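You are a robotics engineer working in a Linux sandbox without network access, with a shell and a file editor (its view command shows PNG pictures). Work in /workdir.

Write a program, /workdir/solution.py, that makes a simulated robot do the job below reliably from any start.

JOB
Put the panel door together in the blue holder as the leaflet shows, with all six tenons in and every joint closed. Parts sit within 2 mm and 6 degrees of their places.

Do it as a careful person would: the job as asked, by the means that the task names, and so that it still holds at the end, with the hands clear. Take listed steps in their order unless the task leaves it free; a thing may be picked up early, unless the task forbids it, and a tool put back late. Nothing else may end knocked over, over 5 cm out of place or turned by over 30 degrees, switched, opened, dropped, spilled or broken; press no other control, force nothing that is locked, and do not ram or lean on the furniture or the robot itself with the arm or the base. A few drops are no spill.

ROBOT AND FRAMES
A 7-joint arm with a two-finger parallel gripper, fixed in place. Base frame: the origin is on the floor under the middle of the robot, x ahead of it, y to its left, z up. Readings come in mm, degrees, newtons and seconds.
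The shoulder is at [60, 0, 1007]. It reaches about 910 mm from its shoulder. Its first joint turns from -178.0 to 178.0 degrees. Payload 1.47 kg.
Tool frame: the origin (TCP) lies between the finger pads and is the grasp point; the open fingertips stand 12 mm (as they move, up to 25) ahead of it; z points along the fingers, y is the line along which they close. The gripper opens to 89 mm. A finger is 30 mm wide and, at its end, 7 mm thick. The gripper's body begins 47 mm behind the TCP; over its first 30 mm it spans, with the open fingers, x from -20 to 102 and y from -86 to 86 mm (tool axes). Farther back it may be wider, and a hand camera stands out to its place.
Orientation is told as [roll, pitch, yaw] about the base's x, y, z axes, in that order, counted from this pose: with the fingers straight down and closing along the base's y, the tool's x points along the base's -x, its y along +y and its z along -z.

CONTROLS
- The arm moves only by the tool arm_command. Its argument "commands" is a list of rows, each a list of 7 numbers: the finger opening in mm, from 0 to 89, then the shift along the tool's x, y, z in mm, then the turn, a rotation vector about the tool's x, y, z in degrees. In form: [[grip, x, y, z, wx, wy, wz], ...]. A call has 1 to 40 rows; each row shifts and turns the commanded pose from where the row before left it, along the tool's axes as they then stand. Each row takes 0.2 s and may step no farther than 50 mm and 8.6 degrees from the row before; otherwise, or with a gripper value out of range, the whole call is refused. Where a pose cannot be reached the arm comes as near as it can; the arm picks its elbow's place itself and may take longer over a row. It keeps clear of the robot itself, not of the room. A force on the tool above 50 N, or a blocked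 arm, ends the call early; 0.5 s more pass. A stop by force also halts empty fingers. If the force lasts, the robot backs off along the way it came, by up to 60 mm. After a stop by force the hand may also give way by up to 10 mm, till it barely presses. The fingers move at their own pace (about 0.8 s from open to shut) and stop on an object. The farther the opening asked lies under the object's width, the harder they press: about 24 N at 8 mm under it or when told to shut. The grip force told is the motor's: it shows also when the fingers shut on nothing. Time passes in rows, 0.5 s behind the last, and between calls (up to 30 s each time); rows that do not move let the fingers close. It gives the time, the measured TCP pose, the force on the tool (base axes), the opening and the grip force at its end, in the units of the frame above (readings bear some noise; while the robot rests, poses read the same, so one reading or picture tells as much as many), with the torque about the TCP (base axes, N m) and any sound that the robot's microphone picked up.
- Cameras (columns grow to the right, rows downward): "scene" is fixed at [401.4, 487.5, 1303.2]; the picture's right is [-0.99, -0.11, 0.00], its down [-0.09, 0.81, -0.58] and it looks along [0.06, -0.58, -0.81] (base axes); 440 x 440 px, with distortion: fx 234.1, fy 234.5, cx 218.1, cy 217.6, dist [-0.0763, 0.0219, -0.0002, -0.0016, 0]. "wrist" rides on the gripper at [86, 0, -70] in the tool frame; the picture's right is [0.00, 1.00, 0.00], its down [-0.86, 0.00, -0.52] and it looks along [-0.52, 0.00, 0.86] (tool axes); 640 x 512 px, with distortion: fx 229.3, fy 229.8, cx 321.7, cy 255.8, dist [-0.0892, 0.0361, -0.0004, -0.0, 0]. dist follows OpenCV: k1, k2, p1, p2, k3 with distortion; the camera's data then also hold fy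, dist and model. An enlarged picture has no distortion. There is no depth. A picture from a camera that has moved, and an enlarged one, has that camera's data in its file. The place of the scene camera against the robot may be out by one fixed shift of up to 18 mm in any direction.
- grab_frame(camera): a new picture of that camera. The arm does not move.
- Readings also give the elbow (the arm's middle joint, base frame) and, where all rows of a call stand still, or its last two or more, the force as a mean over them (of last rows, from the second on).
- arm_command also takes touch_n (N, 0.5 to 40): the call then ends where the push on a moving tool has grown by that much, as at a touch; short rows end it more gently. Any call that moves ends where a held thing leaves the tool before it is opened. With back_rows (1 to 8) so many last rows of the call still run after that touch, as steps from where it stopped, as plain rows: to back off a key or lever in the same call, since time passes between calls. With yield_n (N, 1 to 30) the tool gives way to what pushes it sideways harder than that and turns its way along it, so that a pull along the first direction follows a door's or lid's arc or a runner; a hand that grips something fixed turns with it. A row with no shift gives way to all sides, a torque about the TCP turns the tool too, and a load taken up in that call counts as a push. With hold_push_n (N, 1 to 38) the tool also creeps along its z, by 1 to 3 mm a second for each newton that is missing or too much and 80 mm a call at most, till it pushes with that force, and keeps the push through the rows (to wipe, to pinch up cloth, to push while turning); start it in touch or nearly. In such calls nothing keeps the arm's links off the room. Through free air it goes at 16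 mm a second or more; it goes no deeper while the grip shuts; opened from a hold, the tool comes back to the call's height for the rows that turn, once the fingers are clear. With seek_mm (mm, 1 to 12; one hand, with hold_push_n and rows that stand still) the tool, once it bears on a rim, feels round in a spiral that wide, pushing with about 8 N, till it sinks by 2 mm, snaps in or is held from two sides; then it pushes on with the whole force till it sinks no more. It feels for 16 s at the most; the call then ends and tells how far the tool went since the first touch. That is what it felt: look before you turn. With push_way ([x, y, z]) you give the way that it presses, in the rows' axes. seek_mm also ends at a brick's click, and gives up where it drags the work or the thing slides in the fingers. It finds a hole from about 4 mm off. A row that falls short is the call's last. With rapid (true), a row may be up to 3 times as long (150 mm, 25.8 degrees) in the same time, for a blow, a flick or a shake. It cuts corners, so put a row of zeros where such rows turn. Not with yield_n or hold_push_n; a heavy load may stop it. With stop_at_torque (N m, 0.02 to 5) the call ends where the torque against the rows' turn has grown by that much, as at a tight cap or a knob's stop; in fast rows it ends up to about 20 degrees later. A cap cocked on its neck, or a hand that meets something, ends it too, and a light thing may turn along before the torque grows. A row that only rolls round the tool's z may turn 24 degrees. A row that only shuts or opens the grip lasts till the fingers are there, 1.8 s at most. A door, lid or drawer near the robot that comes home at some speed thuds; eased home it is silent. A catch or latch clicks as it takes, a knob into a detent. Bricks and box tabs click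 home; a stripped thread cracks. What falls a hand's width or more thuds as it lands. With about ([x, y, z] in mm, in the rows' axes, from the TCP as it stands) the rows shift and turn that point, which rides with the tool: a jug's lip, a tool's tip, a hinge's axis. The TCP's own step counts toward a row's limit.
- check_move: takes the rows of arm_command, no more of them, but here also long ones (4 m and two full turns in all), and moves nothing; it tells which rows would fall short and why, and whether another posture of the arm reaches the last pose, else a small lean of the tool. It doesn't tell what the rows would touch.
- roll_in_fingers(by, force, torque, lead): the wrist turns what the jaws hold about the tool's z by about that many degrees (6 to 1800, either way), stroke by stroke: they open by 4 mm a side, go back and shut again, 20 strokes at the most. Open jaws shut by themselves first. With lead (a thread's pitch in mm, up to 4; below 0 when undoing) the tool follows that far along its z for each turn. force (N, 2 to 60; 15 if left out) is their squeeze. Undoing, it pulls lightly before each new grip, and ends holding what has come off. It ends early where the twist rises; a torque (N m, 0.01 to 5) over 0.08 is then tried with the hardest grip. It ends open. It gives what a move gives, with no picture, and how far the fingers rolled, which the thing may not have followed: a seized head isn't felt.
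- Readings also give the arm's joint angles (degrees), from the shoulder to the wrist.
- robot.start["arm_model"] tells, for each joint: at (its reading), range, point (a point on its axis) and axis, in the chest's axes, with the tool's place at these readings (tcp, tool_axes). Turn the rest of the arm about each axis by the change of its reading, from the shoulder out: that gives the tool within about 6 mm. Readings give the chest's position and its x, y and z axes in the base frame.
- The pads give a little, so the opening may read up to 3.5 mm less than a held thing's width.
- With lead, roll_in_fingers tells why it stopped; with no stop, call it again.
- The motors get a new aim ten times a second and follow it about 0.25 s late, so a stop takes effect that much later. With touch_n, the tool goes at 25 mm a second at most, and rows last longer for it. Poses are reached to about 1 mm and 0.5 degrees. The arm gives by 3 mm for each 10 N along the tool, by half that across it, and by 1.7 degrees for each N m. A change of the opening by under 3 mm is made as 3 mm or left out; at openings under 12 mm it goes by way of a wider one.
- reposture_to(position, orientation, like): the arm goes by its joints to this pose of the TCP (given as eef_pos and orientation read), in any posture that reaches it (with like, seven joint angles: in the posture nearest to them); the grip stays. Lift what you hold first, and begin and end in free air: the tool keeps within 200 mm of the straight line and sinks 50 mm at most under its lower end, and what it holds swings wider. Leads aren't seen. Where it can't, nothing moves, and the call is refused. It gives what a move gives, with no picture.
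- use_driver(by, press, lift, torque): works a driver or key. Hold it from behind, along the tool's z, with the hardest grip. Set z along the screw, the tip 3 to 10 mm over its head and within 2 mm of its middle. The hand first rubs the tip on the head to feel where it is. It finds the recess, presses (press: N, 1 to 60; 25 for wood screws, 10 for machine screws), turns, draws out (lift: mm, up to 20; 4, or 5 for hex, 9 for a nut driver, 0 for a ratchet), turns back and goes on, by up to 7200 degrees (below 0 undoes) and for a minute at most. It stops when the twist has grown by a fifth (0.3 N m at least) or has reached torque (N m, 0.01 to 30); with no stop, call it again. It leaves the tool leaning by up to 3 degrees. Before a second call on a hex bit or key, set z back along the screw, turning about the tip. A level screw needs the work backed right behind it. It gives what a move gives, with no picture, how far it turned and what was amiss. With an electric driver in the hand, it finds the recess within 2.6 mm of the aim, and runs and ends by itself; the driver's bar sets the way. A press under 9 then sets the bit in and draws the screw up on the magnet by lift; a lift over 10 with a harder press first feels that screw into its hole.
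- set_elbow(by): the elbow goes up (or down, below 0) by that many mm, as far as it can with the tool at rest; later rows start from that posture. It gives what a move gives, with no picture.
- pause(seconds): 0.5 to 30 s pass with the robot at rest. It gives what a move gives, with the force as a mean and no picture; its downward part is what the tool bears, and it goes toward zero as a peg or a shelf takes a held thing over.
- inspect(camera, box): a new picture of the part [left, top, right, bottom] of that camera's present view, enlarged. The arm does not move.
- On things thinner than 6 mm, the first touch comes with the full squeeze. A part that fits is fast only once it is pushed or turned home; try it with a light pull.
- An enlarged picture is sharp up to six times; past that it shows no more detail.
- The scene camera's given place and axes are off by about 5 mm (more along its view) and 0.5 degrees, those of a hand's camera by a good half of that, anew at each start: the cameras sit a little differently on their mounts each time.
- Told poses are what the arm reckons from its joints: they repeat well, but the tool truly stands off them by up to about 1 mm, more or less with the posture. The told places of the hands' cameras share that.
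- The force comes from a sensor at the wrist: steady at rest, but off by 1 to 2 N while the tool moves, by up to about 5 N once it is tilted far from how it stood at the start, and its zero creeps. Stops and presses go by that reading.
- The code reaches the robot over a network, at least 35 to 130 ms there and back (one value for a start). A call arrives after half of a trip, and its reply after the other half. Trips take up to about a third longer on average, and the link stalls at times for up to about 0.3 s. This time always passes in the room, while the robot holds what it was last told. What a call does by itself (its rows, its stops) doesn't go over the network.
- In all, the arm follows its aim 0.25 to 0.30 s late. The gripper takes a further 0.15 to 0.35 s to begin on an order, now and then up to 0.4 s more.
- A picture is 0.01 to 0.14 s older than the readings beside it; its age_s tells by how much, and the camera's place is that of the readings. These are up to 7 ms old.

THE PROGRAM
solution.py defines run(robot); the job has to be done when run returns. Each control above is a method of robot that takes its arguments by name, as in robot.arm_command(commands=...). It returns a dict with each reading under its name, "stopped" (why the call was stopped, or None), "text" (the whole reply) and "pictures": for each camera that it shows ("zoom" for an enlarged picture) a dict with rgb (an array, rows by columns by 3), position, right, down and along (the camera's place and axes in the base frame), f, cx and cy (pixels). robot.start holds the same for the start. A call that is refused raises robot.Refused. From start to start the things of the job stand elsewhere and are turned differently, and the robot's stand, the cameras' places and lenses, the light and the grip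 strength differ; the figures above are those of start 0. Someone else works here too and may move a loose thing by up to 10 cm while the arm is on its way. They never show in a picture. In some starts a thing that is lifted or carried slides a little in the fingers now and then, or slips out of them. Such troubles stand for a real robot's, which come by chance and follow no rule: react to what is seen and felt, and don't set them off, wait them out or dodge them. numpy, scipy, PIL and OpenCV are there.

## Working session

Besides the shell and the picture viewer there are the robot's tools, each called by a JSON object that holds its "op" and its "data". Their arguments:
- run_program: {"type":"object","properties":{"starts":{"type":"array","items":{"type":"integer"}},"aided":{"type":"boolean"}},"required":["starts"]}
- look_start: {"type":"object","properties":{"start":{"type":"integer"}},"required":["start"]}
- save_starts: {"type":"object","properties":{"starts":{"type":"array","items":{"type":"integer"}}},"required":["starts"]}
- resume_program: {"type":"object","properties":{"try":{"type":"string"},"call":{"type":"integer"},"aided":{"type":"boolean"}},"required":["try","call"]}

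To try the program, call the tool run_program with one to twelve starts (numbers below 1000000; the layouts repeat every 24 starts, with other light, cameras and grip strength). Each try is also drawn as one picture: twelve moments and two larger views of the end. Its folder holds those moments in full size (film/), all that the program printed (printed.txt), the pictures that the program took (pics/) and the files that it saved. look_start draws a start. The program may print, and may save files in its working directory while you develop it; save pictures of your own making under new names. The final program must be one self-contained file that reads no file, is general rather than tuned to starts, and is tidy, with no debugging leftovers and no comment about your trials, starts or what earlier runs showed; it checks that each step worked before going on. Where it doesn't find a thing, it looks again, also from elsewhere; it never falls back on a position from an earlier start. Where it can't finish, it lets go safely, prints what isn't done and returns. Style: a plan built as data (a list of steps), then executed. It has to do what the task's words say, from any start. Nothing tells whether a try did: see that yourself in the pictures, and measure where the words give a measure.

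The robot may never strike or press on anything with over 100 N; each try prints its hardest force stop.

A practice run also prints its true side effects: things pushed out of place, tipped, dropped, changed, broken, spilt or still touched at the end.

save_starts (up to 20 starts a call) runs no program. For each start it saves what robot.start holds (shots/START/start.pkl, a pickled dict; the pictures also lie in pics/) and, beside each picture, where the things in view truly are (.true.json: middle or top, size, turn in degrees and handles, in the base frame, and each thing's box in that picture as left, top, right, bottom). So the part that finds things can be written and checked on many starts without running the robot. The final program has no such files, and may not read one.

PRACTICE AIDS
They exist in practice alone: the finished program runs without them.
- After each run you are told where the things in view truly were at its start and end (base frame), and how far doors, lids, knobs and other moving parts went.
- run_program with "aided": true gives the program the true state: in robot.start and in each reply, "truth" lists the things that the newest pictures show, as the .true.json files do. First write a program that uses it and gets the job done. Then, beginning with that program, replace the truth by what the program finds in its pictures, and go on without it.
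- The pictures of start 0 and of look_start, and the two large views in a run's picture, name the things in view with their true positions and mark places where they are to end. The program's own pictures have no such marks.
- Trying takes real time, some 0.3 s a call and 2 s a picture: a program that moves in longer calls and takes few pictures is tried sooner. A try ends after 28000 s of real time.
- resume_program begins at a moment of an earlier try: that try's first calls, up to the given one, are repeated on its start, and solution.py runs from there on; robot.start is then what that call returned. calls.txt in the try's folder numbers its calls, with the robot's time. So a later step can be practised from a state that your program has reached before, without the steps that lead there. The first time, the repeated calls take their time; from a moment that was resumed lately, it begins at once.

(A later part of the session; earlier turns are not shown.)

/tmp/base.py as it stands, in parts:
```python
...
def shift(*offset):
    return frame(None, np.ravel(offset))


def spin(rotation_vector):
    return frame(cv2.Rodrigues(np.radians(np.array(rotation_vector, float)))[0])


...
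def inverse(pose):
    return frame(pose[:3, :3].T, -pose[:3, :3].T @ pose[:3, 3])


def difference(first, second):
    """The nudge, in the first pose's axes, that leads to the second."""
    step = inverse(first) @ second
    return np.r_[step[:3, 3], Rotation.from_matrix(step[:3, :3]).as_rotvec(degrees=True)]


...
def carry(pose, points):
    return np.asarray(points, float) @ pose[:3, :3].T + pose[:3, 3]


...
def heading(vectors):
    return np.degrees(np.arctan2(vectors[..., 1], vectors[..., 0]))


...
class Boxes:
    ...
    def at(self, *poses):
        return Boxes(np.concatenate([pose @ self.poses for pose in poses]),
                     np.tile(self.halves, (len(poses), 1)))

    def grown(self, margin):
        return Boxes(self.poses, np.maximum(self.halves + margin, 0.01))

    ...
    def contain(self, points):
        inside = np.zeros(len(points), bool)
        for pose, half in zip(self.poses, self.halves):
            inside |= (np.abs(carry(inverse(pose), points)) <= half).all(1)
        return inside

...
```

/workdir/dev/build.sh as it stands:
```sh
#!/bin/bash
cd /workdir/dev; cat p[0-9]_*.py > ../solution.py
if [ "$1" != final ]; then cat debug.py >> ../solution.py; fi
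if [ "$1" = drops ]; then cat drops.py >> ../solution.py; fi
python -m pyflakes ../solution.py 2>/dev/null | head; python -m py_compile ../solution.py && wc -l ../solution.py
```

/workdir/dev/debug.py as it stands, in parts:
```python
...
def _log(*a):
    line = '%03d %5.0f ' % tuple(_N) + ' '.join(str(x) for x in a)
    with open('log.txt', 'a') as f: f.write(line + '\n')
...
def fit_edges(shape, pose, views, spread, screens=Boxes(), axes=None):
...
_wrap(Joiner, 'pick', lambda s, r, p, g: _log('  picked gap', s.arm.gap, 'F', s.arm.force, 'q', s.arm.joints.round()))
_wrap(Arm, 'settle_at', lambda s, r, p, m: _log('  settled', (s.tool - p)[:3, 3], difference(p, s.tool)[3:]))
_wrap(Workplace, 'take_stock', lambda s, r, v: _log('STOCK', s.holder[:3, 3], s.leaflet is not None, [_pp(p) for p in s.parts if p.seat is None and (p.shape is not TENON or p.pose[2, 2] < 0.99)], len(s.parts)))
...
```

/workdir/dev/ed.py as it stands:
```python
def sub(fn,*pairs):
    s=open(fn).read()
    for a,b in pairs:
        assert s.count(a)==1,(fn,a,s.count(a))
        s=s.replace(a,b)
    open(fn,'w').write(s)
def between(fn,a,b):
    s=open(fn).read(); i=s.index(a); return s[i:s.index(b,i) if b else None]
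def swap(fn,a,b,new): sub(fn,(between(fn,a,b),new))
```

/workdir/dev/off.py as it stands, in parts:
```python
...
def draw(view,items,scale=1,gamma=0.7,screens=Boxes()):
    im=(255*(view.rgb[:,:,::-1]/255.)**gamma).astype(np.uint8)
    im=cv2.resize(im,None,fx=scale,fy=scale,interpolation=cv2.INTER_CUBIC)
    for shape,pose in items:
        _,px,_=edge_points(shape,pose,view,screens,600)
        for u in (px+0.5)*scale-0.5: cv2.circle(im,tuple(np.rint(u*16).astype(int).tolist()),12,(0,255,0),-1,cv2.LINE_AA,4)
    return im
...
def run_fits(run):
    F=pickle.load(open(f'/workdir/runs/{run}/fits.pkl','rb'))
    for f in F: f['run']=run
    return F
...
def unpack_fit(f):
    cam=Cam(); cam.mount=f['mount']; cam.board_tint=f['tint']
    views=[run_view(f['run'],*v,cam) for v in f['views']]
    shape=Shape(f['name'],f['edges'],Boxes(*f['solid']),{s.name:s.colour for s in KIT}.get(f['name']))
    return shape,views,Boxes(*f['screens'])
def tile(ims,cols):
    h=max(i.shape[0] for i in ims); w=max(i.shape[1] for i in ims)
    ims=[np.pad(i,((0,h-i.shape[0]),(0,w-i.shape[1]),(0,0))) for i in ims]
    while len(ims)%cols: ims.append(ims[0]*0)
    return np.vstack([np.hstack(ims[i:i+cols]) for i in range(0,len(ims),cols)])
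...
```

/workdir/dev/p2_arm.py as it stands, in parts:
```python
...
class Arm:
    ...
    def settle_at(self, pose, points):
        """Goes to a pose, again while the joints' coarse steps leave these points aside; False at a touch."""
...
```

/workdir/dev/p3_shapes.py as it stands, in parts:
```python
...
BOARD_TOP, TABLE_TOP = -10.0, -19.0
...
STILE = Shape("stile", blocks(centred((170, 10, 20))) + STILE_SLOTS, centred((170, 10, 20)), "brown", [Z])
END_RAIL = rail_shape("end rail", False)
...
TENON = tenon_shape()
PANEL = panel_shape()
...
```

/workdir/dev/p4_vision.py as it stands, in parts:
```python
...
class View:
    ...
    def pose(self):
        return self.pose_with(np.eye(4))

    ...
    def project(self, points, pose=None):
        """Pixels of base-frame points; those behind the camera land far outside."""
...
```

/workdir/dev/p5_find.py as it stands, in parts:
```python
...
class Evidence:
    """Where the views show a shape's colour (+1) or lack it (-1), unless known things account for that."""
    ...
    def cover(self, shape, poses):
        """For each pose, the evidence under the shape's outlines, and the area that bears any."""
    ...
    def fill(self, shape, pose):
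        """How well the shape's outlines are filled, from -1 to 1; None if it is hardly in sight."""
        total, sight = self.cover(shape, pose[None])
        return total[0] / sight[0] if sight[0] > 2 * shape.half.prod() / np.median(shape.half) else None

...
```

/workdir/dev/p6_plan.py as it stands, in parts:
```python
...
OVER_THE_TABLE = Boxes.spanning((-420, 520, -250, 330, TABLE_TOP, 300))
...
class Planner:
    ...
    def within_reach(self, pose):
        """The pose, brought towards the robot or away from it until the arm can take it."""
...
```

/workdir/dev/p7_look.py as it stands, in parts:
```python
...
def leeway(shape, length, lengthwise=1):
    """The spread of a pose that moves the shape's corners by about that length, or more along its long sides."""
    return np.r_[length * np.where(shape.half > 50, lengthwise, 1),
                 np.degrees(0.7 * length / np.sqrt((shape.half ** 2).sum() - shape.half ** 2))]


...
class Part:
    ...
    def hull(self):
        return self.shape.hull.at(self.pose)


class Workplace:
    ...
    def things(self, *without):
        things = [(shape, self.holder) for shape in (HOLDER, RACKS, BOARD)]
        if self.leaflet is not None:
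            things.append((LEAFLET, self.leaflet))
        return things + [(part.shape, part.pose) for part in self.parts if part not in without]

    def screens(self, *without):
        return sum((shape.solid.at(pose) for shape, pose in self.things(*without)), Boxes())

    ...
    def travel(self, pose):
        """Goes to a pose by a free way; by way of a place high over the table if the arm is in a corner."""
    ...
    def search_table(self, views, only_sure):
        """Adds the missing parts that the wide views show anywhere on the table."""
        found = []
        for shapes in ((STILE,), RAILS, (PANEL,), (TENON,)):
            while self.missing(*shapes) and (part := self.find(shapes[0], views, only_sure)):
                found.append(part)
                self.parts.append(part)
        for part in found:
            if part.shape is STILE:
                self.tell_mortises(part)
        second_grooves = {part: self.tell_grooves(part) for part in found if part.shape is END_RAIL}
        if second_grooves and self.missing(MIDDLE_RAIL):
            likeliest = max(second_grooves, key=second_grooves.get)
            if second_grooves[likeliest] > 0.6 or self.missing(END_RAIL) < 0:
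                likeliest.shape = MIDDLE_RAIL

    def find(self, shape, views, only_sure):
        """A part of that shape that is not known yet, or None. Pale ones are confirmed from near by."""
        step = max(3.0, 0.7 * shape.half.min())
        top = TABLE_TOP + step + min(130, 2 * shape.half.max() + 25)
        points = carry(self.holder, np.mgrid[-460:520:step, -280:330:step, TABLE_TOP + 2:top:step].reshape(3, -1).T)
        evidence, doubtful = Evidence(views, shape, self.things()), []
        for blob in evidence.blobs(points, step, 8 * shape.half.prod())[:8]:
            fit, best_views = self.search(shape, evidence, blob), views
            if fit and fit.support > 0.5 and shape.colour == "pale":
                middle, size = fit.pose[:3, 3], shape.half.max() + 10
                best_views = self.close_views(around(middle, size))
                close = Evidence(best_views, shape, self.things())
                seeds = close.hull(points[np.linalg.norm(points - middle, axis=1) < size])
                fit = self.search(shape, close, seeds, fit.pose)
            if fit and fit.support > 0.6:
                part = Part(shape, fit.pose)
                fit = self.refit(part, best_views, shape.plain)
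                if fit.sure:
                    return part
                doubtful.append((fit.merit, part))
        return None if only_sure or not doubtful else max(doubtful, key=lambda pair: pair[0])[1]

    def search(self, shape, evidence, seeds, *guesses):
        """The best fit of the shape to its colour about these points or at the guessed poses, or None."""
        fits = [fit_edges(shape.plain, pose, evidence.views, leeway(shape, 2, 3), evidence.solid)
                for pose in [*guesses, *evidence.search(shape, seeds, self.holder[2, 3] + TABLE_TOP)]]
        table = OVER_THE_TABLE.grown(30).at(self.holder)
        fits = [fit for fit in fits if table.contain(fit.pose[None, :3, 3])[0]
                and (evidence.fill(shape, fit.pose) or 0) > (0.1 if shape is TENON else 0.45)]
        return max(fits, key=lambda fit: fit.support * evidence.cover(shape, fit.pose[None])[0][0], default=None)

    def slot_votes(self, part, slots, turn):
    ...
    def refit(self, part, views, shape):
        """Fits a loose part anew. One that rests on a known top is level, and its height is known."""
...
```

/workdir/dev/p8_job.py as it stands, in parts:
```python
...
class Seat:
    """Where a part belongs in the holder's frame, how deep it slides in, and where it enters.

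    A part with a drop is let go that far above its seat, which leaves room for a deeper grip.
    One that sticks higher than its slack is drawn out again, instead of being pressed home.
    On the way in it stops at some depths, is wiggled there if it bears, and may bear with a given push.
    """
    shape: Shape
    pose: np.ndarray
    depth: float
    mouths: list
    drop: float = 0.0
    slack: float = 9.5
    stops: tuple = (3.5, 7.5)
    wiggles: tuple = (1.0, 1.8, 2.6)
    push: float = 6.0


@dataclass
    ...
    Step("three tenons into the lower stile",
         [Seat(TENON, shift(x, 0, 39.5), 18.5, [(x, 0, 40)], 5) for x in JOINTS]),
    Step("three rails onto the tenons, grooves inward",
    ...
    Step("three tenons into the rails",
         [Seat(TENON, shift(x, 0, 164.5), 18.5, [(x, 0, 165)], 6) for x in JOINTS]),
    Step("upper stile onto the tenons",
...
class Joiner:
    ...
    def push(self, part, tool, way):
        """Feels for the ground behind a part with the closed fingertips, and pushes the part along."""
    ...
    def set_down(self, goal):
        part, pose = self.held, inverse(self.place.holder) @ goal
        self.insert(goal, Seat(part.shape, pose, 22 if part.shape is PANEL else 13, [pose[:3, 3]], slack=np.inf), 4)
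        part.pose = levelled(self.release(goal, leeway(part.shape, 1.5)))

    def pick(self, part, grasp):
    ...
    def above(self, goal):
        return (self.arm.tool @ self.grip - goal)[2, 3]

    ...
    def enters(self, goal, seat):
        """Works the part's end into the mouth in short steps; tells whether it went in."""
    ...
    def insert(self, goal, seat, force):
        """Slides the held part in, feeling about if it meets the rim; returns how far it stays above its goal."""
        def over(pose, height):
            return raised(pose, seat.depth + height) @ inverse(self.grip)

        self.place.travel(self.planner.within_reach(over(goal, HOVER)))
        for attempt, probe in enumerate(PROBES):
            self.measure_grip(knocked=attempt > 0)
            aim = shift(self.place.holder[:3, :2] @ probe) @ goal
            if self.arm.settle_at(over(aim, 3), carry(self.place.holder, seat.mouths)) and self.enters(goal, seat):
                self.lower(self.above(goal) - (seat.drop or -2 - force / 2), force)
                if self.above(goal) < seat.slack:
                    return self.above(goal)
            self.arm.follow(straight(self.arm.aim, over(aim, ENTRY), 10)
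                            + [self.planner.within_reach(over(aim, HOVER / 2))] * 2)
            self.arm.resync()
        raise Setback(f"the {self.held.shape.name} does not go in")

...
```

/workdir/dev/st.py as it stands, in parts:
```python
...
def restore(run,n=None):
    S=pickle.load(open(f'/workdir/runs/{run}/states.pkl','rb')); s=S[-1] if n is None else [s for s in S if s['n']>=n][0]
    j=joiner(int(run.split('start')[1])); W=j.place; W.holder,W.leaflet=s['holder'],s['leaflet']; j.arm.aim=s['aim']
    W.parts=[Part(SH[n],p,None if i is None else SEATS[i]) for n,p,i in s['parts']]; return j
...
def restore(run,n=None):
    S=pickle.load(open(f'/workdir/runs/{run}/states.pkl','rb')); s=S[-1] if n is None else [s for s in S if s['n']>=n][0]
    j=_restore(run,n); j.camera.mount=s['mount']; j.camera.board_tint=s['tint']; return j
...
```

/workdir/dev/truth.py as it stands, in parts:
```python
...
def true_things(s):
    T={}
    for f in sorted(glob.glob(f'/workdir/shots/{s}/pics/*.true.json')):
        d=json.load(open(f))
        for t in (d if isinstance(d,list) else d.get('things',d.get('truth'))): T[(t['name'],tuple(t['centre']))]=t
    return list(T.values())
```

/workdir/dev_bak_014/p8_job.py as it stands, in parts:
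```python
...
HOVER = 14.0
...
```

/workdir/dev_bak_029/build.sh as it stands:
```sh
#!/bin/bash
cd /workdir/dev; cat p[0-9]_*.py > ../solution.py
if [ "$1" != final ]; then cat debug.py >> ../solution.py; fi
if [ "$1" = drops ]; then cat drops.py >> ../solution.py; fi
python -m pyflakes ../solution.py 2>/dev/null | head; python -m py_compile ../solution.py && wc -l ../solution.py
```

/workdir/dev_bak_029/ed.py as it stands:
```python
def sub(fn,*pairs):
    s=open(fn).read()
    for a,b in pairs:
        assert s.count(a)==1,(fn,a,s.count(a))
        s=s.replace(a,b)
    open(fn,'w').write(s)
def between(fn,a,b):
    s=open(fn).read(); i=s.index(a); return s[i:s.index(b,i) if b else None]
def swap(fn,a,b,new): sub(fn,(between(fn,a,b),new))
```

```bash
cd /workdir/dev; export PYTHONPATH=.:$PYTHONPATH; cat > e_.py <<'E'
from ed import *
sub('p7_look.py',('''                self.parts.append(part)
        for part in found:
''','''                self.parts.append(part)
        for part in found:
            if part.shape.colour == "brown":
                self.find_again(part, views)
        for part in found:
'''),
('''    def find(self, shape, views, only_sure):
        """A part of that shape that is not known yet, or None. Pale ones are confirmed from near by."""
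        step = max(3.0, 0.7 * shape.half.min())
        top = TABLE_TOP + step + min(130, 2 * shape.half.max() + 25)
        points = carry(self.holder, np.mgrid[-460:520:step, -280:330:step, TABLE_TOP + 2:top:step].reshape(3, -1).T)
''','''    def lattice(self, shape):
        """Points all over the table, fine enough to find a shape by, and their spacing."""
        step = max(3.0, 0.7 * shape.half.min())
        top = TABLE_TOP + step + min(130, 2 * shape.half.max() + 25)
        points = np.mgrid[-460:520:step, -280:330:step, TABLE_TOP + 2:top:step].reshape(3, -1).T
        return carry(self.holder, points), step

    def find(self, shape, views, only_sure):
        """A part of that shape that is not known yet, or None. Pale ones are confirmed from near by."""
        points, step = self.lattice(shape)
'''),
('''    def search(self, shape, evidence, seeds, *guesses):''','''    def find_again(self, part, views):
        """Improves a poor fit, which may have taken in a neighbour that is known by now."""
        shape, points = part.shape, self.lattice(part.shape)[0]
        if fit_edges(shape.plain, part.pose, views, leeway(shape, 0.4), self.screens(part)).merit < 1.15:
            evidence = Evidence(views, shape, self.things(part))
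            seeds = evidence.hull(points[part.hull.grown(30).contain(points)])
            if fit := self.search(shape, evidence, seeds, part.pose):
                part.pose = fit.pose
                self.refit(part, views, shape.plain)

    def search(self, shape, evidence, seeds, *guesses):'''))
E
python e_.py; cat truth.py | head -20; cat > t19.py <<'E'
from st import *
exec(open('truth.py').read())
for run in sys.argv[1:]:
    j=restore(run,0); W=j.place; F=run_fits(run)
    f=[f for f in F if f['who']=='refit' and f['name']=='stile'][0]; views=unpack_fit(f)[1]
    for v in views: v.camera=j.camera
    T=[t for t in true_things(int(run.split('start')[1])%24) if 'stile' in t['name'] or 'rail' in t['name']]
    def err(p):
        t=min(T,key=lambda t:np.linalg.norm(t['centre']-p.pose[:3,3])); return np.linalg.norm(t['centre']-p.pose[:3,3])
    out=[]; t0=time.time()
    for p in W.parts:
        if p.shape.colour=='brown':
            e0=err(p); q=p.pose; m0=fit_edges(p.shape.plain,p.pose,views,leeway(p.shape,0.4),W.screens(p)).merit; W.find_again(p,views); m1=fit_edges(p.shape.plain,p.pose,views,leeway(p.shape,0.4),W.screens(p)).merit
            out.append('%s %.1f>%.1f m%.2f>%.2f'%(p.shape.name[0],e0,err(p),m0,m1) if p.pose is not q else '%s %.1f'%(p.shape.name[0],e0))
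    print(run,' | '.join(out),'%.0fs'%(time.time()-t0),flush=True)
E
python t19.py $(cd ../runs; ls -d 030_* 029_*)
```

```text
import json
def true_things(s):
    T={}
    for f in sorted(glob.glob(f'/workdir/shots/{s}/pics/*.true.json')):
        d=json.load(open(f))
        for t in (d if isinstance(d,list) else d.get('things',d.get('truth'))): T[(t['name'],tuple(t['centre']))]=t
    return list(T.values())
029_start107 s 0.7 | s 0.9 | e 0.9 | m 1.1 | e 0.7 4s
029_start108 s 1.2 | s 1.2 | e 0.8>0.8 m1.15>1.15 | m 0.9 | e 1.4 7s
029_start109 s 1.8 | s 2.1 | m 1.5>1.5 m1.10>1.10 | e 1.4 | e 1.1 9s
029_start110 s 0.7 | s 0.7 | e 0.7 | m 0.6>0.6 m1.14>1.14 | e 0.7 10s
029_start111 s 0.6 | s 0.6 | m 0.6 | e 0.7 | e 0.6 4s
029_start112 s 1.2 | s 1.3 | e 1.4 | e 1.1 | m 0.9>0.9 m1.13>1.13 8s
029_start114 s 1.1 | s 1.1 | e 1.7>1.7 m1.11>1.11 | m 1.8>1.8 m1.12>1.12 | e 2.1>2.1 m1.14>1.14 17s
029_start116 s 1.3 | s 1.1 | e 0.8 | e 0.8 | m 1.9>1.9 m1.11>1.11 7s
030_start120 s 0.7 | s 0.7 | m 0.9 | e 1.0 | e 0.7 5s
030_start121 s 1.7 | s 1.6 | e 1.6>1.6 m1.15>1.15 | e 2.2 | m 1.8>1.8 m1.11>1.11 12s
030_start122 s 0.7>0.5 m1.08>1.08 | s 0.9 | e 1.0 | e 0.9 | m 1.2>1.2 m1.12>1.12 14s
030_start123 s 1.2 | s 1.1 | e 1.0 | e 1.0 | m 0.9 3s
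030_start124 s 0.9 | s 1.1 | m 1.1 | e 1.3 | e 1.0 3s
030_start125 s 1.1 | s 1.3 | e 10.0>10.0 m0.80>0.81 | e 1.4 | m 1.1 7s
030_start126 s 0.5 | s 0.6 | e 1.6 | e 1.3 | m 1.3>1.3 m1.15>1.15 10s
030_start127 s 0.5 | s 0.6 | m 0.4>0.4 m1.14>1.14 | e 0.6 | e 0.8 8s
030_start128 s 1.6 | s 1.6 | m 1.5 | e 1.5 | e 1.5 3s
030_start129 s 1.5 | s 1.3 | e 2.0 | m 2.0 | e 1.9 4s
030_start130 s 40.1>1.0 m0.95>1.18 | s 1.0 | e 1.2 | e 0.9 | m 1.1>1.1 m1.12>1.12 12s
030_start131 s 1.6 | s 1.5 | e 1.4 | e 1.6>1.6 m1.11>1.11 | m 1.6>1.6 m1.14>1.14 11s
```

```bash
cd /workdir/dev; export PYTHONPATH=.:$PYTHONPATH; cat > t20.py <<'E'
from st import *
run='030_start125'
j=restore(run,0); W=j.place; F=run_fits(run)
f=[f for f in F if f['who']=='refit' and f['name']=='stile'][0]; views=unpack_fit(f)[1]
for v in views: v.camera=j.camera
p=[p for p in W.parts if p.shape is END_RAIL and p.pose[2,3]<805][0]
true=shift(551.3,325,810.7)@spin(Z*-176)
ev=Evidence(views,p.shape,W.things(p)); pts=W.lattice(p.shape)[0]; seeds=ev.hull(pts[p.hull.grown(30).contain(pts)]); print(len(seeds))
for q in [p.pose,true]+ev.search(p.shape,seeds,W.holder[2,3]+TABLE_TOP):
    f=fit_edges(p.shape.plain,q,views,leeway(p.shape,2,3),ev.solid); print(q[:3,3],heading(q[:3,0]).round(),q[2,2].round(2),ev.cover(p.shape,q[None])[0],'->',f.pose[:3,3],heading(f.pose[:3,0]).round(),'%.2f %.2f'%(f.support,f.weakest),ev.cover(p.shape,f.pose[None])[0],ev.fill(p.shape,f.pose))
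ims=[]
for v in views:
    im=draw(v,[(p.shape.plain,p.pose)],3); u=(v.project(p.pose[None,:3,3])[0]*3).astype(int); im=np.pad(im,((200,200),(200,200),(0,0))); u=np.clip(u,0,np.array(im.shape[1::-1])-400); ims.append(im[u[1]:u[1]+400,u[0]:u[0]+400])
cv2.imwrite('/tmp/m.png',tile(ims,3))
E
python t20.py
```

```text
342
[551.48 328.22 801.67] 132.0 1.0 [6476.61] -> [551.4  328.23 797.57] 133.0 0.66 0.50 [6220.64] 0.5028103071151699
[551.3 325.  810.7] -176.0 1.0 [8049.78] -> [551.27 324.86 810.9 ] -176.0 0.92 0.96 [8060.42] 0.5268523659799715
[551.28 331.42 815.09] 116.0 1.0 [8212.6] -> [551.57 329.75 817.65] 129.0 0.53 0.42 [6981.3] 0.46703410910403403
[548.78 357.03 776.49] 60.0 0.0 [1044.47] -> [542.56 357.17 775.14] 32.0 0.29 0.17 [-193.57] -0.014933887555672971
[552.87 374.16 754.75] 1.0 0.0 [440.19] -> [553.78 372.45 753.97] -1.0 0.43 0.36 [-2156.17] -0.22822339784866125
[551.27 329.16 809.96] -62.0 1.0 [8315.08] -> [551.59 328.69 803.66] -49.0 0.62 0.54 [6534.91] 0.5406720845209246
```

View /tmp/m.png

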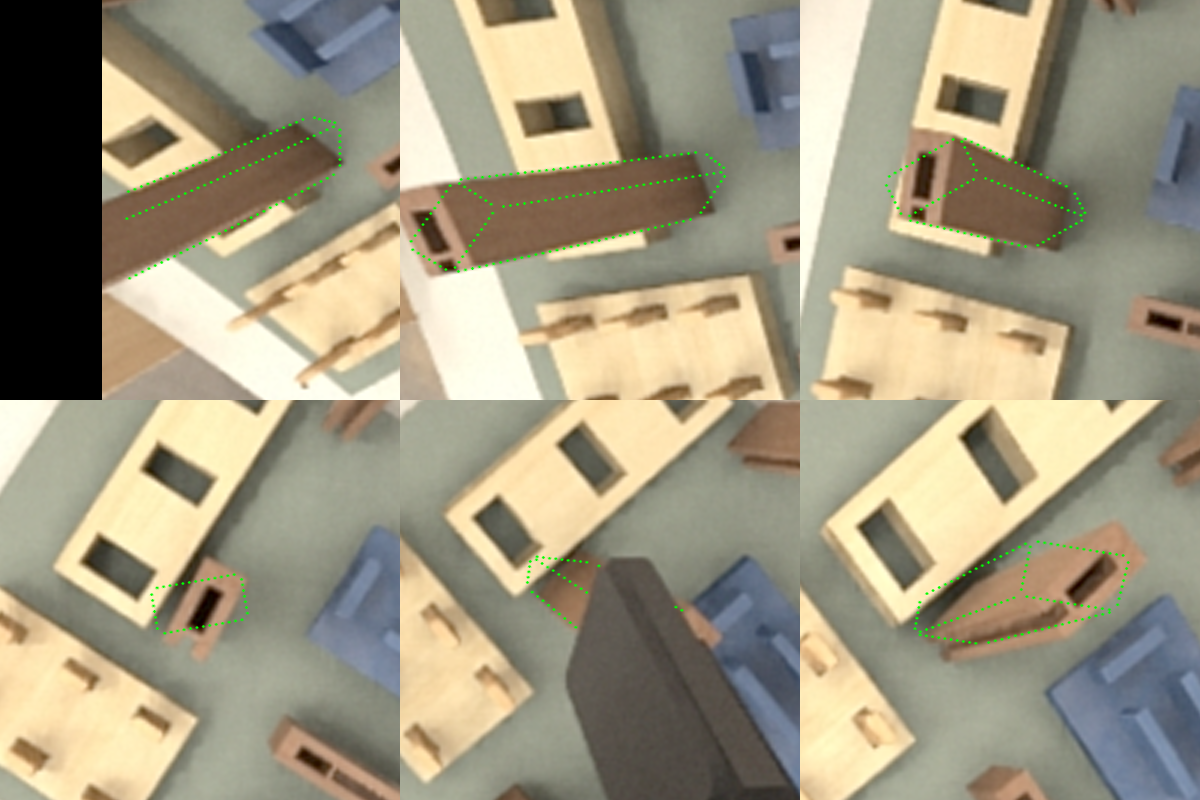

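```bash
cd /workdir/dev; export PYTHONPATH=.:$PYTHONPATH; cat > e_.py <<'E'
from ed import *
sub('p7_look.py',('''            if fit := self.search(shape, evidence, seeds, part.pose):
''','''            rolled = [part.pose @ spin((shape.half > 50) * turn) for turn in range(0, 180, 20)]
            if fit := self.search(shape, evidence, seeds, *rolled):
'''),('.merit < 1.15:','.merit < 1.1:'))
E
python e_.py; python t19.py 030_start125 030_start130 030_start122; cat > t21.py <<'E'
from st import *
for run in sys.argv[1:]:
  try:
    j=restore(run,0); W=j.place; F=run_fits(run)
    f=[f for f in F if f['who']=='refit' and f['name']=='stile'][0]; views=unpack_fit(f)[1]
    for v in views: v.camera=j.camera
    ev=Evidence(views,STILE,[(s,p) for s,p in W.things() if s.colour!='brown'])
    print(run,np.array([ev.fill(p.shape,p.pose) for p in W.parts if p.shape.colour=='brown'],float),np.array(j.camera.board_tint),flush=True)
  except Exception as e: pass
E
python t21.py $(cd ../runs; ls -d 030_* 029_* 028_* 027_* 026_*); sed -n 1,92p p4_vision.py
```

```text
030_start125 s 1.1 | s 1.3 | e 10.0>1.2 m0.80>1.20 | e 1.4 | m 1.1 9s
030_start130 s 40.1>1.0 m0.95>1.18 | s 1.0 | e 1.2 | e 0.9 | m 1.1 12s
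030_start122 s 0.7>0.5 m1.08>1.08 | s 0.9 | e 1.0 | e 0.9 | m 1.2 9s
027_start100 [0.79 0.58 0.62 0.57 0.58] [-0.05 -0.13]
027_start101 [0.77 0.57 0.61 0.73 0.89] [-0.02 -0.16]
027_start92 [0.64 0.77 0.7  0.72 0.74] [-0.05 -0.15]
027_start95 [0.81 0.59 0.76 0.66 0.75] [ 0.   -0.18]
027_start96 [0.69 0.8  0.68 0.77 0.78] [-0.06 -0.12]
027_start97 [0.69 0.79 0.63 0.89 0.76] [-0.02 -0.13]
027_start98 [0.83 0.7  0.7  0.76 0.72] [-0.07 -0.07]
027_start99 [0.78 0.64 0.76 0.76 0.73] [-0.03 -0.14]
028_start100 [0.79 0.58 0.63 0.56 0.59] [-0.05 -0.13]
028_start102 [0.76 0.63 0.65 0.87 0.66] [-0.05 -0.1 ]
028_start103 [0.77 0.64 0.62 0.62 0.82] [-0.05 -0.08]
028_start104 [0.7  0.81 0.75 0.81 0.8 ] [ 0.01 -0.14]
028_start105 [0.78 0.67 0.62 0.68 0.81] [-0.02 -0.12]
028_start106 [0.77 0.7  0.79 0.7  0.71] [-0.02 -0.1 ]
028_start98 [0.79 0.68 0.7  0.76 0.72] [-0.07 -0.07]
028_start99 [0.77 0.63 0.75 0.76 0.73] [-0.03 -0.14]
029_start107 [0.81 0.68 0.65 0.73 0.68] [-0.06 -0.1 ]
029_start108 [0.79 0.64 0.68 0.66 0.73] [-0.02 -0.14]
029_start109 [0.74 0.58 0.55 0.63 0.62] [-0.07 -0.1 ]
029_start110 [0.68 0.82 0.77 0.75 0.79] [-0.08 -0.04]
029_start111 [0.65 0.78 0.58 0.76 0.79] [ 0.01 -0.15]
029_start112 [0.8  0.6  0.62 0.83 0.72] [-0.04 -0.15]
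029_start114 [0.74 0.86 0.78 0.77 0.82] [-0.08 -0.08]
029_start116 [0.6  0.79 0.68 0.67 0.72] [-0.03 -0.16]
030_start120 [0.65 0.78 0.62 0.67 0.76] [ 0.   -0.16]
030_start121 [0.82 0.7  0.68 0.92 0.76] [-0.04 -0.12]
030_start122 [0.77 0.62 0.63 0.72 0.66] [-0.06 -0.09]
030_start123 [0.79 0.65 0.75 0.76 0.75] [-0.01 -0.16]
030_start124 [0.83 0.63 0.7  0.67 0.68] [-0.07 -0.08]
030_start125 [0.78 0.61 0.53 0.71 0.84] [-0.03 -0.17]
030_start126 [0.68 0.81 0.77 0.93 0.8 ] [-0.05 -0.13]
030_start127 [0.8  0.68 0.66 0.71 0.86] [-0.04 -0.11]
030_start128 [0.63 0.79 0.67 0.68 0.67] [-0.04 -0.14]
030_start129 [0.81 0.67 0.65 0.67 0.8 ] [-0.12 -0.09]
030_start130 [0.7  0.56 0.72 0.59 0.63] [-0.02 -0.14]
030_start131 [0.78 0.62 0.54 0.57 0.68] [-0.06 -0.16]
# ---------------------------------------------------------------- pictures and edge fitting

def tints(rgb):
    """Logarithms of red and of blue, each against green."""
    logs = np.log(rgb + np.float32(3))
    return logs[..., [0, 2]] - logs[..., [1]]


def likeness(rgb, colour, board_tint):
    """How well each pixel has the colour, from 0 to 1; the parts board is the reference."""
    def ramp(values, low, high):
        return np.clip((values - low) / (high - low), 0, 1)

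    red, blue = np.moveaxis(tints(rgb) - np.float32(board_tint), -1, 0)
    warmth, purple = red - blue, red + 0.8 * blue
    if colour == "blue":
        return ramp(-warmth, 0.2, 0.4)
    if colour == "brown":
        return ramp(warmth, 0.18, 0.36) * ramp(purple, 0.11, 0.21)
    return ramp(warmth, *{"pale": (0.13, 0.27), "amber": (0.43, 0.52)}[colour]) * ramp(purple, 0.25, 0.15)


class View:
    """One picture of the wrist camera, with the hand as it stood then."""

    def __init__(self, picture, tool, opening, camera):
        self.rgb = picture["rgb"]
        self.told = frame(np.c_[picture["right"], picture["down"], picture["along"]], picture["position"])
        self.focal = np.array([picture["f"], picture.get("fy", picture["f"])])
        self.centre = np.array([picture["cx"], picture["cy"]])
        self.distortion = picture.get("dist", np.zeros(5))
        self.tool, self.camera = tool, camera
        self.hand = (finger_boxes(opening) + HAND_BODY).at(tool)

    @property
    def pose(self):
        return self.pose_with(np.eye(4))

    def pose_with(self, remount):
        return self.tool @ remount @ self.camera.mount @ inverse(self.tool) @ self.told

    @property
    def eye(self):
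        return self.pose[:3, 3]

    def project(self, points, pose=None):
        """Pixels of base-frame points; those behind the camera land far outside."""
        local = carry(inverse(self.pose if pose is None else pose), points)
        x, y = (local[..., i] / np.maximum(local[..., 2], 1e-3) for i in (0, 1))
        k1, k2, p1, p2, k3 = self.distortion
        r2 = np.minimum(x * x + y * y, 5.0)
        radial = 1 + r2 * (k1 + r2 * (k2 + r2 * k3))
        bent = np.stack([x * radial + 2 * p1 * x * y + p2 * (r2 + 2 * x * x),
                         y * radial + 2 * p2 * x * y + p1 * (r2 + 2 * y * y)], -1)
        return bent * self.focal + self.centre

    def rays(self, pixels):
        """Unit directions of pixels, in the camera's axes."""
        lens = np.array([[self.focal[0], 0, self.centre[0]], [0, self.focal[1], self.centre[1]], [0, 0, 1]])
        flat = cv2.undistortPoints(np.array(pixels, float).reshape(-1, 1, 2), lens,
                                   np.array(self.distortion, float))[:, 0]
        return unit(np.c_[flat, np.ones(len(flat))])

    @cached_property
    def all_rays(self):
        pixels = np.indices(self.rgb.shape[:2])[::-1].transpose(1, 2, 0)
        return self.rays(pixels).reshape(self.rgb.shape).astype(np.float32)

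    @cached_property
    def smoothed(self):
        return cv2.GaussianBlur(self.rgb.astype(np.float32), (0, 0), 0.9)

    def likeness(self, colour):
        return likeness(self.smoothed, colour, self.camera.board_tint)

    def on_plane(self, pixels, height):
        rays = self.rays(pixels) @ self.pose[:3, :3].T
        return self.eye + rays * (height - self.eye[2]) / np.minimum(rays[:, 2:], -1e-3)

    def grain(self, points):
        """How many pixels an edge at these points may be off, as the drawings are not exact."""
        return np.maximum(1, 0.22 * self.focal[0] / np.linalg.norm(points - self.eye, axis=-1))

    def within(self, pixels, margin=2):
        return ((pixels >= margin) & (pixels < np.array(self.rgb.shape[1::-1]) - 1 - margin)).all(-1)

    def sees(self, points, screens):
        seen = self.within(self.project(points))
        seen[seen] = ~(screens + self.hand).hide(points[seen], self.eye)
        return seen
```

```bash
cd /workdir/dev; export PYTHONPATH=.:$PYTHONPATH; cat > e_.py <<'E'
from ed import *
sub('p7_look.py',('''        table = OVER_THE_TABLE.grown(30).at(self.holder)
        fits = [fit for fit in fits if table.contain(fit.pose[None, :3, 3])[0]
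                and (evidence.fill(shape, fit.pose) or 0) > (0.1 if shape is TENON else 0.45)]
''','''        table = OVER_THE_TABLE.grown(30).at(self.holder)
        # The better its edges show, the less of its colour a part needs.
        fits = [fit for fit in fits if table.contain(fit.pose[None, :3, 3])[0] and (evidence.fill(shape, fit.pose) or 0)
                > (0.1 if shape is TENON else 0.45 - max(0, fit.merit - 1))]
'''))
E
python e_.py; grep "TRUTH door panel" ../runs/029_start108/log.txt | tail -3; awk '/FIT panel/{f=1} /FIT tenon/{f=0} f' ../runs/030_start131/log.txt | cut -c1-170
```

```text
439   936 TRUTH door panel [605. 106. 989.] {'yaw': -91.0, 'tilt': 0}
441   939 TRUTH door panel [606. 106. 982.] {'yaw': -91.0, 'tilt': 0}
443   949 TRUTH door panel [606. 105. 861.] {'yaw': -91.0, 'tilt': 0}
193   378 FIT panel@[ 532.7 -169.4  819.1] yaw-90 tilt2.2 -> [ 75.    0.  101.5] w6 lean 2/0 cost 0.3 [ 0.  0. 54.]
195   381   fit measure_mouth assembly [195] [ 2.66 -1.78  0.03  0.16 -0.05 -0.33] sup 0.85/0.83 n 431
197   383   fit measure_mouth assembly [197] [ 2.87 -1.06  0.17  0.01  0.11 -0.25] sup 0.85/0.77 n 361
202   393   fit refit panel [199, 202] [0.12 1.2  0.39 0.29 0.11 0.06] sup 0.97/0.95 n 650
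202   393   fit refit panel [199, 202] [ 0.01  0.05  0.01  2.53 -0.   -0.  ] sup 0.97/0.49 n 659
202   393   fit examine panel [199] [-0.01  0.08  0.36  0.12  0.09 -0.01] sup 0.98/0.90 n 318
202   393   fit examine panel [202] [-0.01  0.02 -0.03 -0.03 -0.03  0.  ] sup 0.98/0.42 n 357
205   399   closed gap 6.0 F [-0.4 -0.2  0.4]
206   401   picked gap 6.0 F [ 0.3 -0.4 -0.6] q [ -9.   7. -12. 118.   3.  53.  68.]
211   408   fit measure_grip panel [209, 210, 211] [-0.63 -0.2   0.58  0.04  0.07  0.1 ] sup 0.97/0.75 n 1233
211   408   fit measure_grip panel [209, 210, 211] [-0.61 -0.15 12.56  0.04  0.08  0.1 ] sup 0.97/0.74 n 1232
213   413   settled [ 0.36 -0.1  -0.14] [ 0.06 -0.13 -0.12]
214   414   lower: above 129.86 off [-0.31 -0.83] dF [-0.2  0.3 -0.2] dT [-0.03 -0.02 -0.01]
215   416   lower: above 126.66 off [-0.21 -0.43] dF [-0.3  0.3 -0.2] dT [-0.03 -0.03 -0.01]
216   417   lower: above 123.46 off [ 0.1  -0.43] dF [-0.1  0.3  0.2] dT [ 0.01 -0.02 -0.01]
217   419   lower: above 119.16 off [-0.31 -0.23] dF [-0.1  0.   0.1] dT [-0.01  0.03 -0.  ]
217   419   enters True
219   429   stop: stopped in row 5: touch [-0.7 -0.5  1. ] gap 6.0
219   429   lower: above 1.26 off [ 1.   -0.63] dF [-1.2  0.   1.4] dT [ 0.11  0.01 -0.  ]
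222   432   fit release panel [222] [ 0.17 -0.1   2.73  0.1   0.17  0.22] sup 0.86/0.69 n 252
222   432   released [0.1  0.17 2.73]
222   432 PRESS panel@[654.7  53.7 861.2] yaw90 tilt0.0
225   438 FIT panel@[ 632.7 -169.1  819.4] yaw-90 tilt2.1 -> [-75.    0.  101.5] w6 lean 2/0 cost 0.3 [ 0.  0. 54.]
227   440   fit measure_mouth assembly [227] [ 2.97 -1.1   0.08  0.12  0.   -0.01] sup 0.82/0.83 n 366
229   442   fit measure_mouth assembly [229] [ 2.86 -0.02 -0.04 -0.13  0.22 -0.28] sup 0.82/0.91 n 333
234   452   fit refit panel [231, 234] [ 0.23  1.37  0.13  0.23  0.23 -0.03] sup 0.79/1.00 n 708
234   452   fit refit panel [231, 234] [ 0.14 -2.86 -0.03 -0.1   0.    0.08] sup 0.76/0.28 n 637
234   452   fit examine panel [231] [-0.12 -0.1   0.38  0.04  0.08 -0.04] sup 0.98/0.77 n 350
234   452   fit examine panel [234] [-0.01  0.18  0.55 -0.    0.09 -0.05] sup 0.97/0.80 n 287
237   458   closed gap 6.0 F [ 3.4 -0.3  0.3]
238   460   picked gap 6.0 F [ 0.5 -0.5 -0.8] q [ -1.  28. -19.  89.  10.  64.  67.]
243   467   fit measure_grip panel [241, 242, 243] [ 0.29 -0.3   1.25  0.01  0.22  0.13] sup 0.97/0.79 n 1240
243   467   fit measure_grip panel [241, 242, 243] [-0.26 -0.3  10.12 -0.02 -0.18  0.17] sup 0.90/0.20 n 1216
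247   475   settled [0.43 0.21 0.14] [ 0.09 -0.28  0.29]
248   476   lower: above 129.54 off [-0.05  0.13] dF [ 0.5 -0.2  0. ] dT [0.09 0.04 0.01]
249   478   lower: above 126.64 off [-0.05  0.43] dF [0.6 0.  0. ] dT [ 0.1 -0.  -0. ]
250   479   lower: above 123.64 off [0.15 0.73] dF [ 0.3 -0.2  0. ] dT [0.07 0.02 0.01]
251   481   lower: above 119.24 off [0.05 0.63] dF [ 0.6 -0.1  0. ] dT [ 0.1  -0.    0.01]
251   481   enters True
253   491   lower: above 1.34 off [1.06 0.53] dF [-2.2 -1.4 14.4] dT [ 0.37 -0.13 -0.  ]
256   494   fit release panel [256] [0.55 0.04 1.71 0.39 0.29 0.27] sup 0.86/0.90 n 290
256   494   released [-0.03  0.55  1.71]
256   494 PRESS panel@[655.2 203.6 861.1] yaw90 tilt0.0
```

```bash
cd /workdir/runs; ls 030_start126 029_start108 | head -40; ls 029_start108/pics | tail -5; tail -5 030_start126/calls.txt | cut -c1-200; for s in 120 122 123 124 125 126 127 128 129 130 131; do echo $s $(awk '/FIT stile/{n++} n>=1' 030_start$s/log.txt | grep -B4 "released" | grep "lower:" | awk '{print}' | sed -n '1p;$p' | cut -c18-80 | tr '\n' '|'); done
```

```text
029_start108:
calls.txt
film
film.png
fits.pkl
log.txt
pics
printed.txt
solution.py
states.pkl

030_start126:
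calls.txt
film
film.png
fits.pkl
log.txt
pics
printed.txt
solution.py
states.pkl
631_wrist.png
633_wrist.json
633_wrist.png
635_wrist.json
635_wrist.png
382 747.6 s arm_command
383 747.7 s grab_frame
384 750.2 s arm_command
385 750.3 s grab_frame
386 758.4 s arm_command
120 : above 0.41 off [0.47 0.22] dF [-0.3 0.5 1.5] dT [-0. -0.2|: above 0.54 off [1.02 0.1 ] dF [-1.6 -0.3 10.8] dT [ 0.09 -0.0|
122 : above 0.59 off [ 0.05 -0.11] dF [-0.4 0.5 1.7] dT [-0.01 0|: above 0.00 off [ 2.17 -0.21] dF [-0.3 0.3 1.7] dT [-0.04 0|
123 : above 0.51 off [-0.15 0.37] dF [-0.5 0.4 1.9] dT [ 0.04 0|: above 0.29 off [ 1.58 -0.23] dF [-0.5 -0.3 1.8] dT [ 0.01 -0|
124 : above 0.34 off [0.43 0.55] dF [-0.5 -0.2 2. ] dT [ 0.05 0.3|: above 0.38 off [ 2.46 -0.04] dF [-0.2 0. 1.6] dT [0.06 0.0|
125 : above 0.54 off [ 0.01 -0.07] dF [-0.4 1.1 2.3] dT [ 0.03 -0|: above 0.23 off [ 1.33 -0.01] dF [-0.5 -0.4 1.6] dT [0.02 0.0|
126 : above 0.47 off [ 0.36 -0.16] dF [0.1 0.7 1.1] dT [-0.03 -0.18|: above 0.12 off [1.38 0.34] dF [-0.5 -0.1 1.7] dT [-0.03 0. |
127 : above 0.38 off [ 0.27 -0.27] dF [-0.3 -0.9 1.2] dT [-0. 0|: above -0.00 off [1.1 0.46] dF [-1.3 -0.3 10.1] dT [ 0.18 -0.|
128 : above 0.18 off [0.44 0.72] dF [-1. 0.2 2.4] dT [ 0.01 -0.0|: above 1.28 off [ 1.03 -0.01] dF [-0.3 -0.1 1.7] dT [0.04 0.0|
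129 : above 1.08 off [0.23 0.01] dF [-0.5 0. 0.9] dT [ 0.04 -0.1|: above 0.31 off [ 0.95 -0.11] dF [-1.4 -0.6 10.3] dT [-0.14 -0|
130 : above 0.44 off [0.73 0.33] dF [-0.5 -0.3 1.3] dT [ 0.02 0.1|: above 0.39 off [ 1.37 -0.07] dF [-0.3 -0.1 2. ] dT [0.05 0.0|
131 : above 0.41 off [-0.65 0.32] dF [-1. 0. 2.4] dT [ 0.04 -0|: above 0.03 off [0.83 0.21] dF [-1.3 -0.5 11. ] dT [ 0.17 -0.0|
```

```bash
cd /workdir/dev; sed -n 110,225p p2_arm.py
```

```text
        for _ in range(60):
            tool, points, axes = self.forward(joints)
            error = difference(tool, pose).reshape(2, 3) @ tool[:3, :3].T
            error = np.r_[np.degrees(error[0] / 300), error[1]]
            jacobian = np.r_[np.cross(axes, tool[:3, 3] - points).T / 300, axes.T]
            solver = jacobian.T @ np.linalg.inv(jacobian @ jacobian.T + 1e-4 * np.eye(6))
            upright = np.eye(7)[2] * -0.3 * joints[2]
            step = solver @ error + (np.eye(7) - solver @ jacobian) @ upright
            joints = np.clip(joints + step / max(1, np.abs(step).max() / 20), *self.limits.T)
        return joints

    def sweep(self, start, end):
        """Poses that lead round the robot, turning the way that the wrist allows."""
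        def coordinates(pose):
            place = pose[:3, 3]
            lean = unit(np.cross(-Z, pose[:3, 2])) * lean_of(pose)
            return np.r_[np.linalg.norm(place[:2] - self.shoulder[:2]), self.bearing(place), place[2],
                         self.twist(pose), lean[:2]]

        def pose_at(radius, bearing, height, twist, *lean):
            place = self.shoulder * (1, 1, 0) + carry(spin(Z * bearing), (radius, 0, height))
            return tool_pose(place, twist + bearing + 180, lean)

        first = coordinates(start)
        change = coordinates(end) - first
        length = np.linalg.norm([change[0], np.radians(change[1]) * first[0], change[2]])
        turn = np.linalg.norm([change[1] + change[3], *change[4:]])
        count = int(max(length / 35, turn / 7)) + 1
        return [pose_at(*first + change * (i + 1) / count) for i in range(count - 1)] + [end]


class Arm:
    """The robot's controls, in base-frame poses."""

    def __init__(self, robot):
        self.robot = robot
        self.kinematics = Kinematics(robot.start)
        self.note(robot.start)
        self.aim = self.tool
        self.opening = min(self.gap, WIDE_OPEN)

    def note(self, reply):
        turn = Rotation.from_euler("xyz", reply["orientation"], degrees=True)
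        self.tool = frame(turn.as_matrix(), reply["eef_pos"]) @ TOOL_DOWN
        self.force, self.torque = np.array(reply["force"]), np.array(reply["ft_torque"])
        self.gap = reply["finger_gap"]
        self.joints = np.array(reply["joint angles"])
        self.elbow = np.array(reply["elbow"])
        self.stopped = reply["stopped"]

    def follow(self, poses, **options):
        """Moves through the poses; returns False if the robot ended the move early."""
        path = [self.aim]
        for pose in poses:
            path += straight(path[-1], pose, 48, 8.4)
        for first in range(0, len(path) - 1, 40):
            leg = path[first:first + 41]
            rows = [[float(self.opening), *difference(a, b).tolist()] for a, b in zip(leg, leg[1:])]
            self.note(self.robot.arm_command(commands=rows, **options))
            self.aim = leg[-1]
            if self.stopped or distance(self.aim, self.tool)[0] > 12:
                self.aim = nearest_on(leg, self.tool)
                return False
        return True

    def move(self, pose, step=40.0, **options):
        return self.follow(straight(self.aim, pose, step), **options)

    def resync(self):
        """In free air the tool stands at its aim, so the reckoning may be corrected."""
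        error = difference(self.aim, self.tool)
        far_off = np.linalg.norm(error[:3]) > 2 or np.linalg.norm(error[3:]) > 0.8
        self.aim = self.aim @ nudge(error * (1.0 if far_off else 0.3))

    def settle_at(self, pose, points):
        """Goes to a pose, again while the joints' coarse steps leave these points aside; False at a touch."""
        for _ in range(4):
            if not self.follow(straight(self.aim, pose, 5) + [pose] * 2, touch_n=5):
                return False
            aside = carry(self.tool @ inverse(pose), points) - points
            if np.linalg.norm(aside[:, :2], axis=1).max() < 0.6:
                break
            self.resync()
        return True

    def is_wound_up(self):
        """Whether the shoulder or the wrist has rolled over into a posture that soon meets a joint's limit."""
        return np.abs(self.joints - self.kinematics.elbow_up(self.aim))[[0, 2, 4]].max() > 80

    def keep_elbow_up(self):
        kinematics = self.kinematics
        sag = kinematics.forward(kinematics.elbow_up(self.aim))[1][3, 2] - self.elbow[2]
        if sag > 40:
            self.note(self.robot.set_elbow(by=float(sag)))

    def set_fingers(self, opening):
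        self.opening = float(np.clip(opening, 0, WIDE_OPEN))
        self.follow([self.aim] * 2)

    def rest(self):
        self.note(self.robot.pause(seconds=0.5))

    def reposture(self, pose):
        """Goes to a pose in free air so as to end with the elbow on top; by rows if the robot finds no such way."""
        angles = Rotation.from_matrix((pose @ TOOL_DOWN)[:3, :3]).as_euler("xyz", degrees=True)
        try:
            self.note(self.robot.reposture_to(position=pose[:3, 3].tolist(), orientation=angles.tolist(),
                                              like=self.kinematics.elbow_up(pose).tolist()))
        except self.robot.Refused:
            self.follow(self.kinematics.sweep(self.aim, pose))
        self.aim = pose if distance(pose, self.tool)[0] < 3 else self.tool
```

```bash
cd /workdir/dev; export PYTHONPATH=.:$PYTHONPATH; cat > e_.py <<'E'
from ed import *
sub('p8_job.py',('''        self.place.travel(self.planner.within_reach(over(goal, HOVER)))
''','''        mouths = carry(self.place.holder, seat.mouths)
        self.place.travel(self.planner.within_reach(over(goal, HOVER)))
'''),('''            if self.arm.settle_at(over(aim, 3), carry(self.place.holder, seat.mouths)) and self.enters(goal, seat):
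''','''            if self.arm.settle_at(over(aim, 3), mouths) and self.enters(goal, seat):
'''),('''                if self.above(goal) < seat.slack:
                    return self.above(goal)
''','''                if (height := self.above(goal)) < seat.slack:
                    if seat.centred:
                        self.arm.settle_at(over(aim, height - seat.depth), mouths)
                    return height
'''),('''    On the way in it stops at some depths, is wiggled there if it bears, and may bear with a given push.
''','''    On the way in it stops at some depths, is wiggled there if it bears, and may bear with a given push.
    The arm drifts aside as it bears; a part that is to be centred is brought back before it is let go.
'''),('''    push: float = 6.0
''','''    push: float = 6.0
    centred: bool = True
'''),('[(x, 0, 40)], 5)','[(x, 0, 40)], 5, centred=False)'),('[(x, 0, 165)], 6)','[(x, 0, 165)], 6, centred=False)'),
('''        part, pose = self.held, inverse(self.place.holder) @ goal
        self.insert(goal, Seat(part.shape, pose, 22 if part.shape is PANEL else 13, [pose[:3, 3]], slack=np.inf), 4)
''','''        part, pose = self.held, inverse(self.place.holder) @ goal
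        depth = 22 if part.shape is PANEL else 13
        self.insert(goal, Seat(part.shape, pose, depth, [pose[:3, 3]], slack=np.inf, centred=False), 4)
'''))
sub('debug.py',("_log('  settled', (s.tool - p)[:3, 3], difference(p, s.tool)[3:])","_log('  settled', (s.tool - p)[:3, 3], difference(p, s.tool)[3:], r, s.force)"))
E
python e_.py; ./build.sh; awk 'length>120{print FILENAME": "FNR}' p[0-9]_*.py
```

```text
2225 ../solution.py
```

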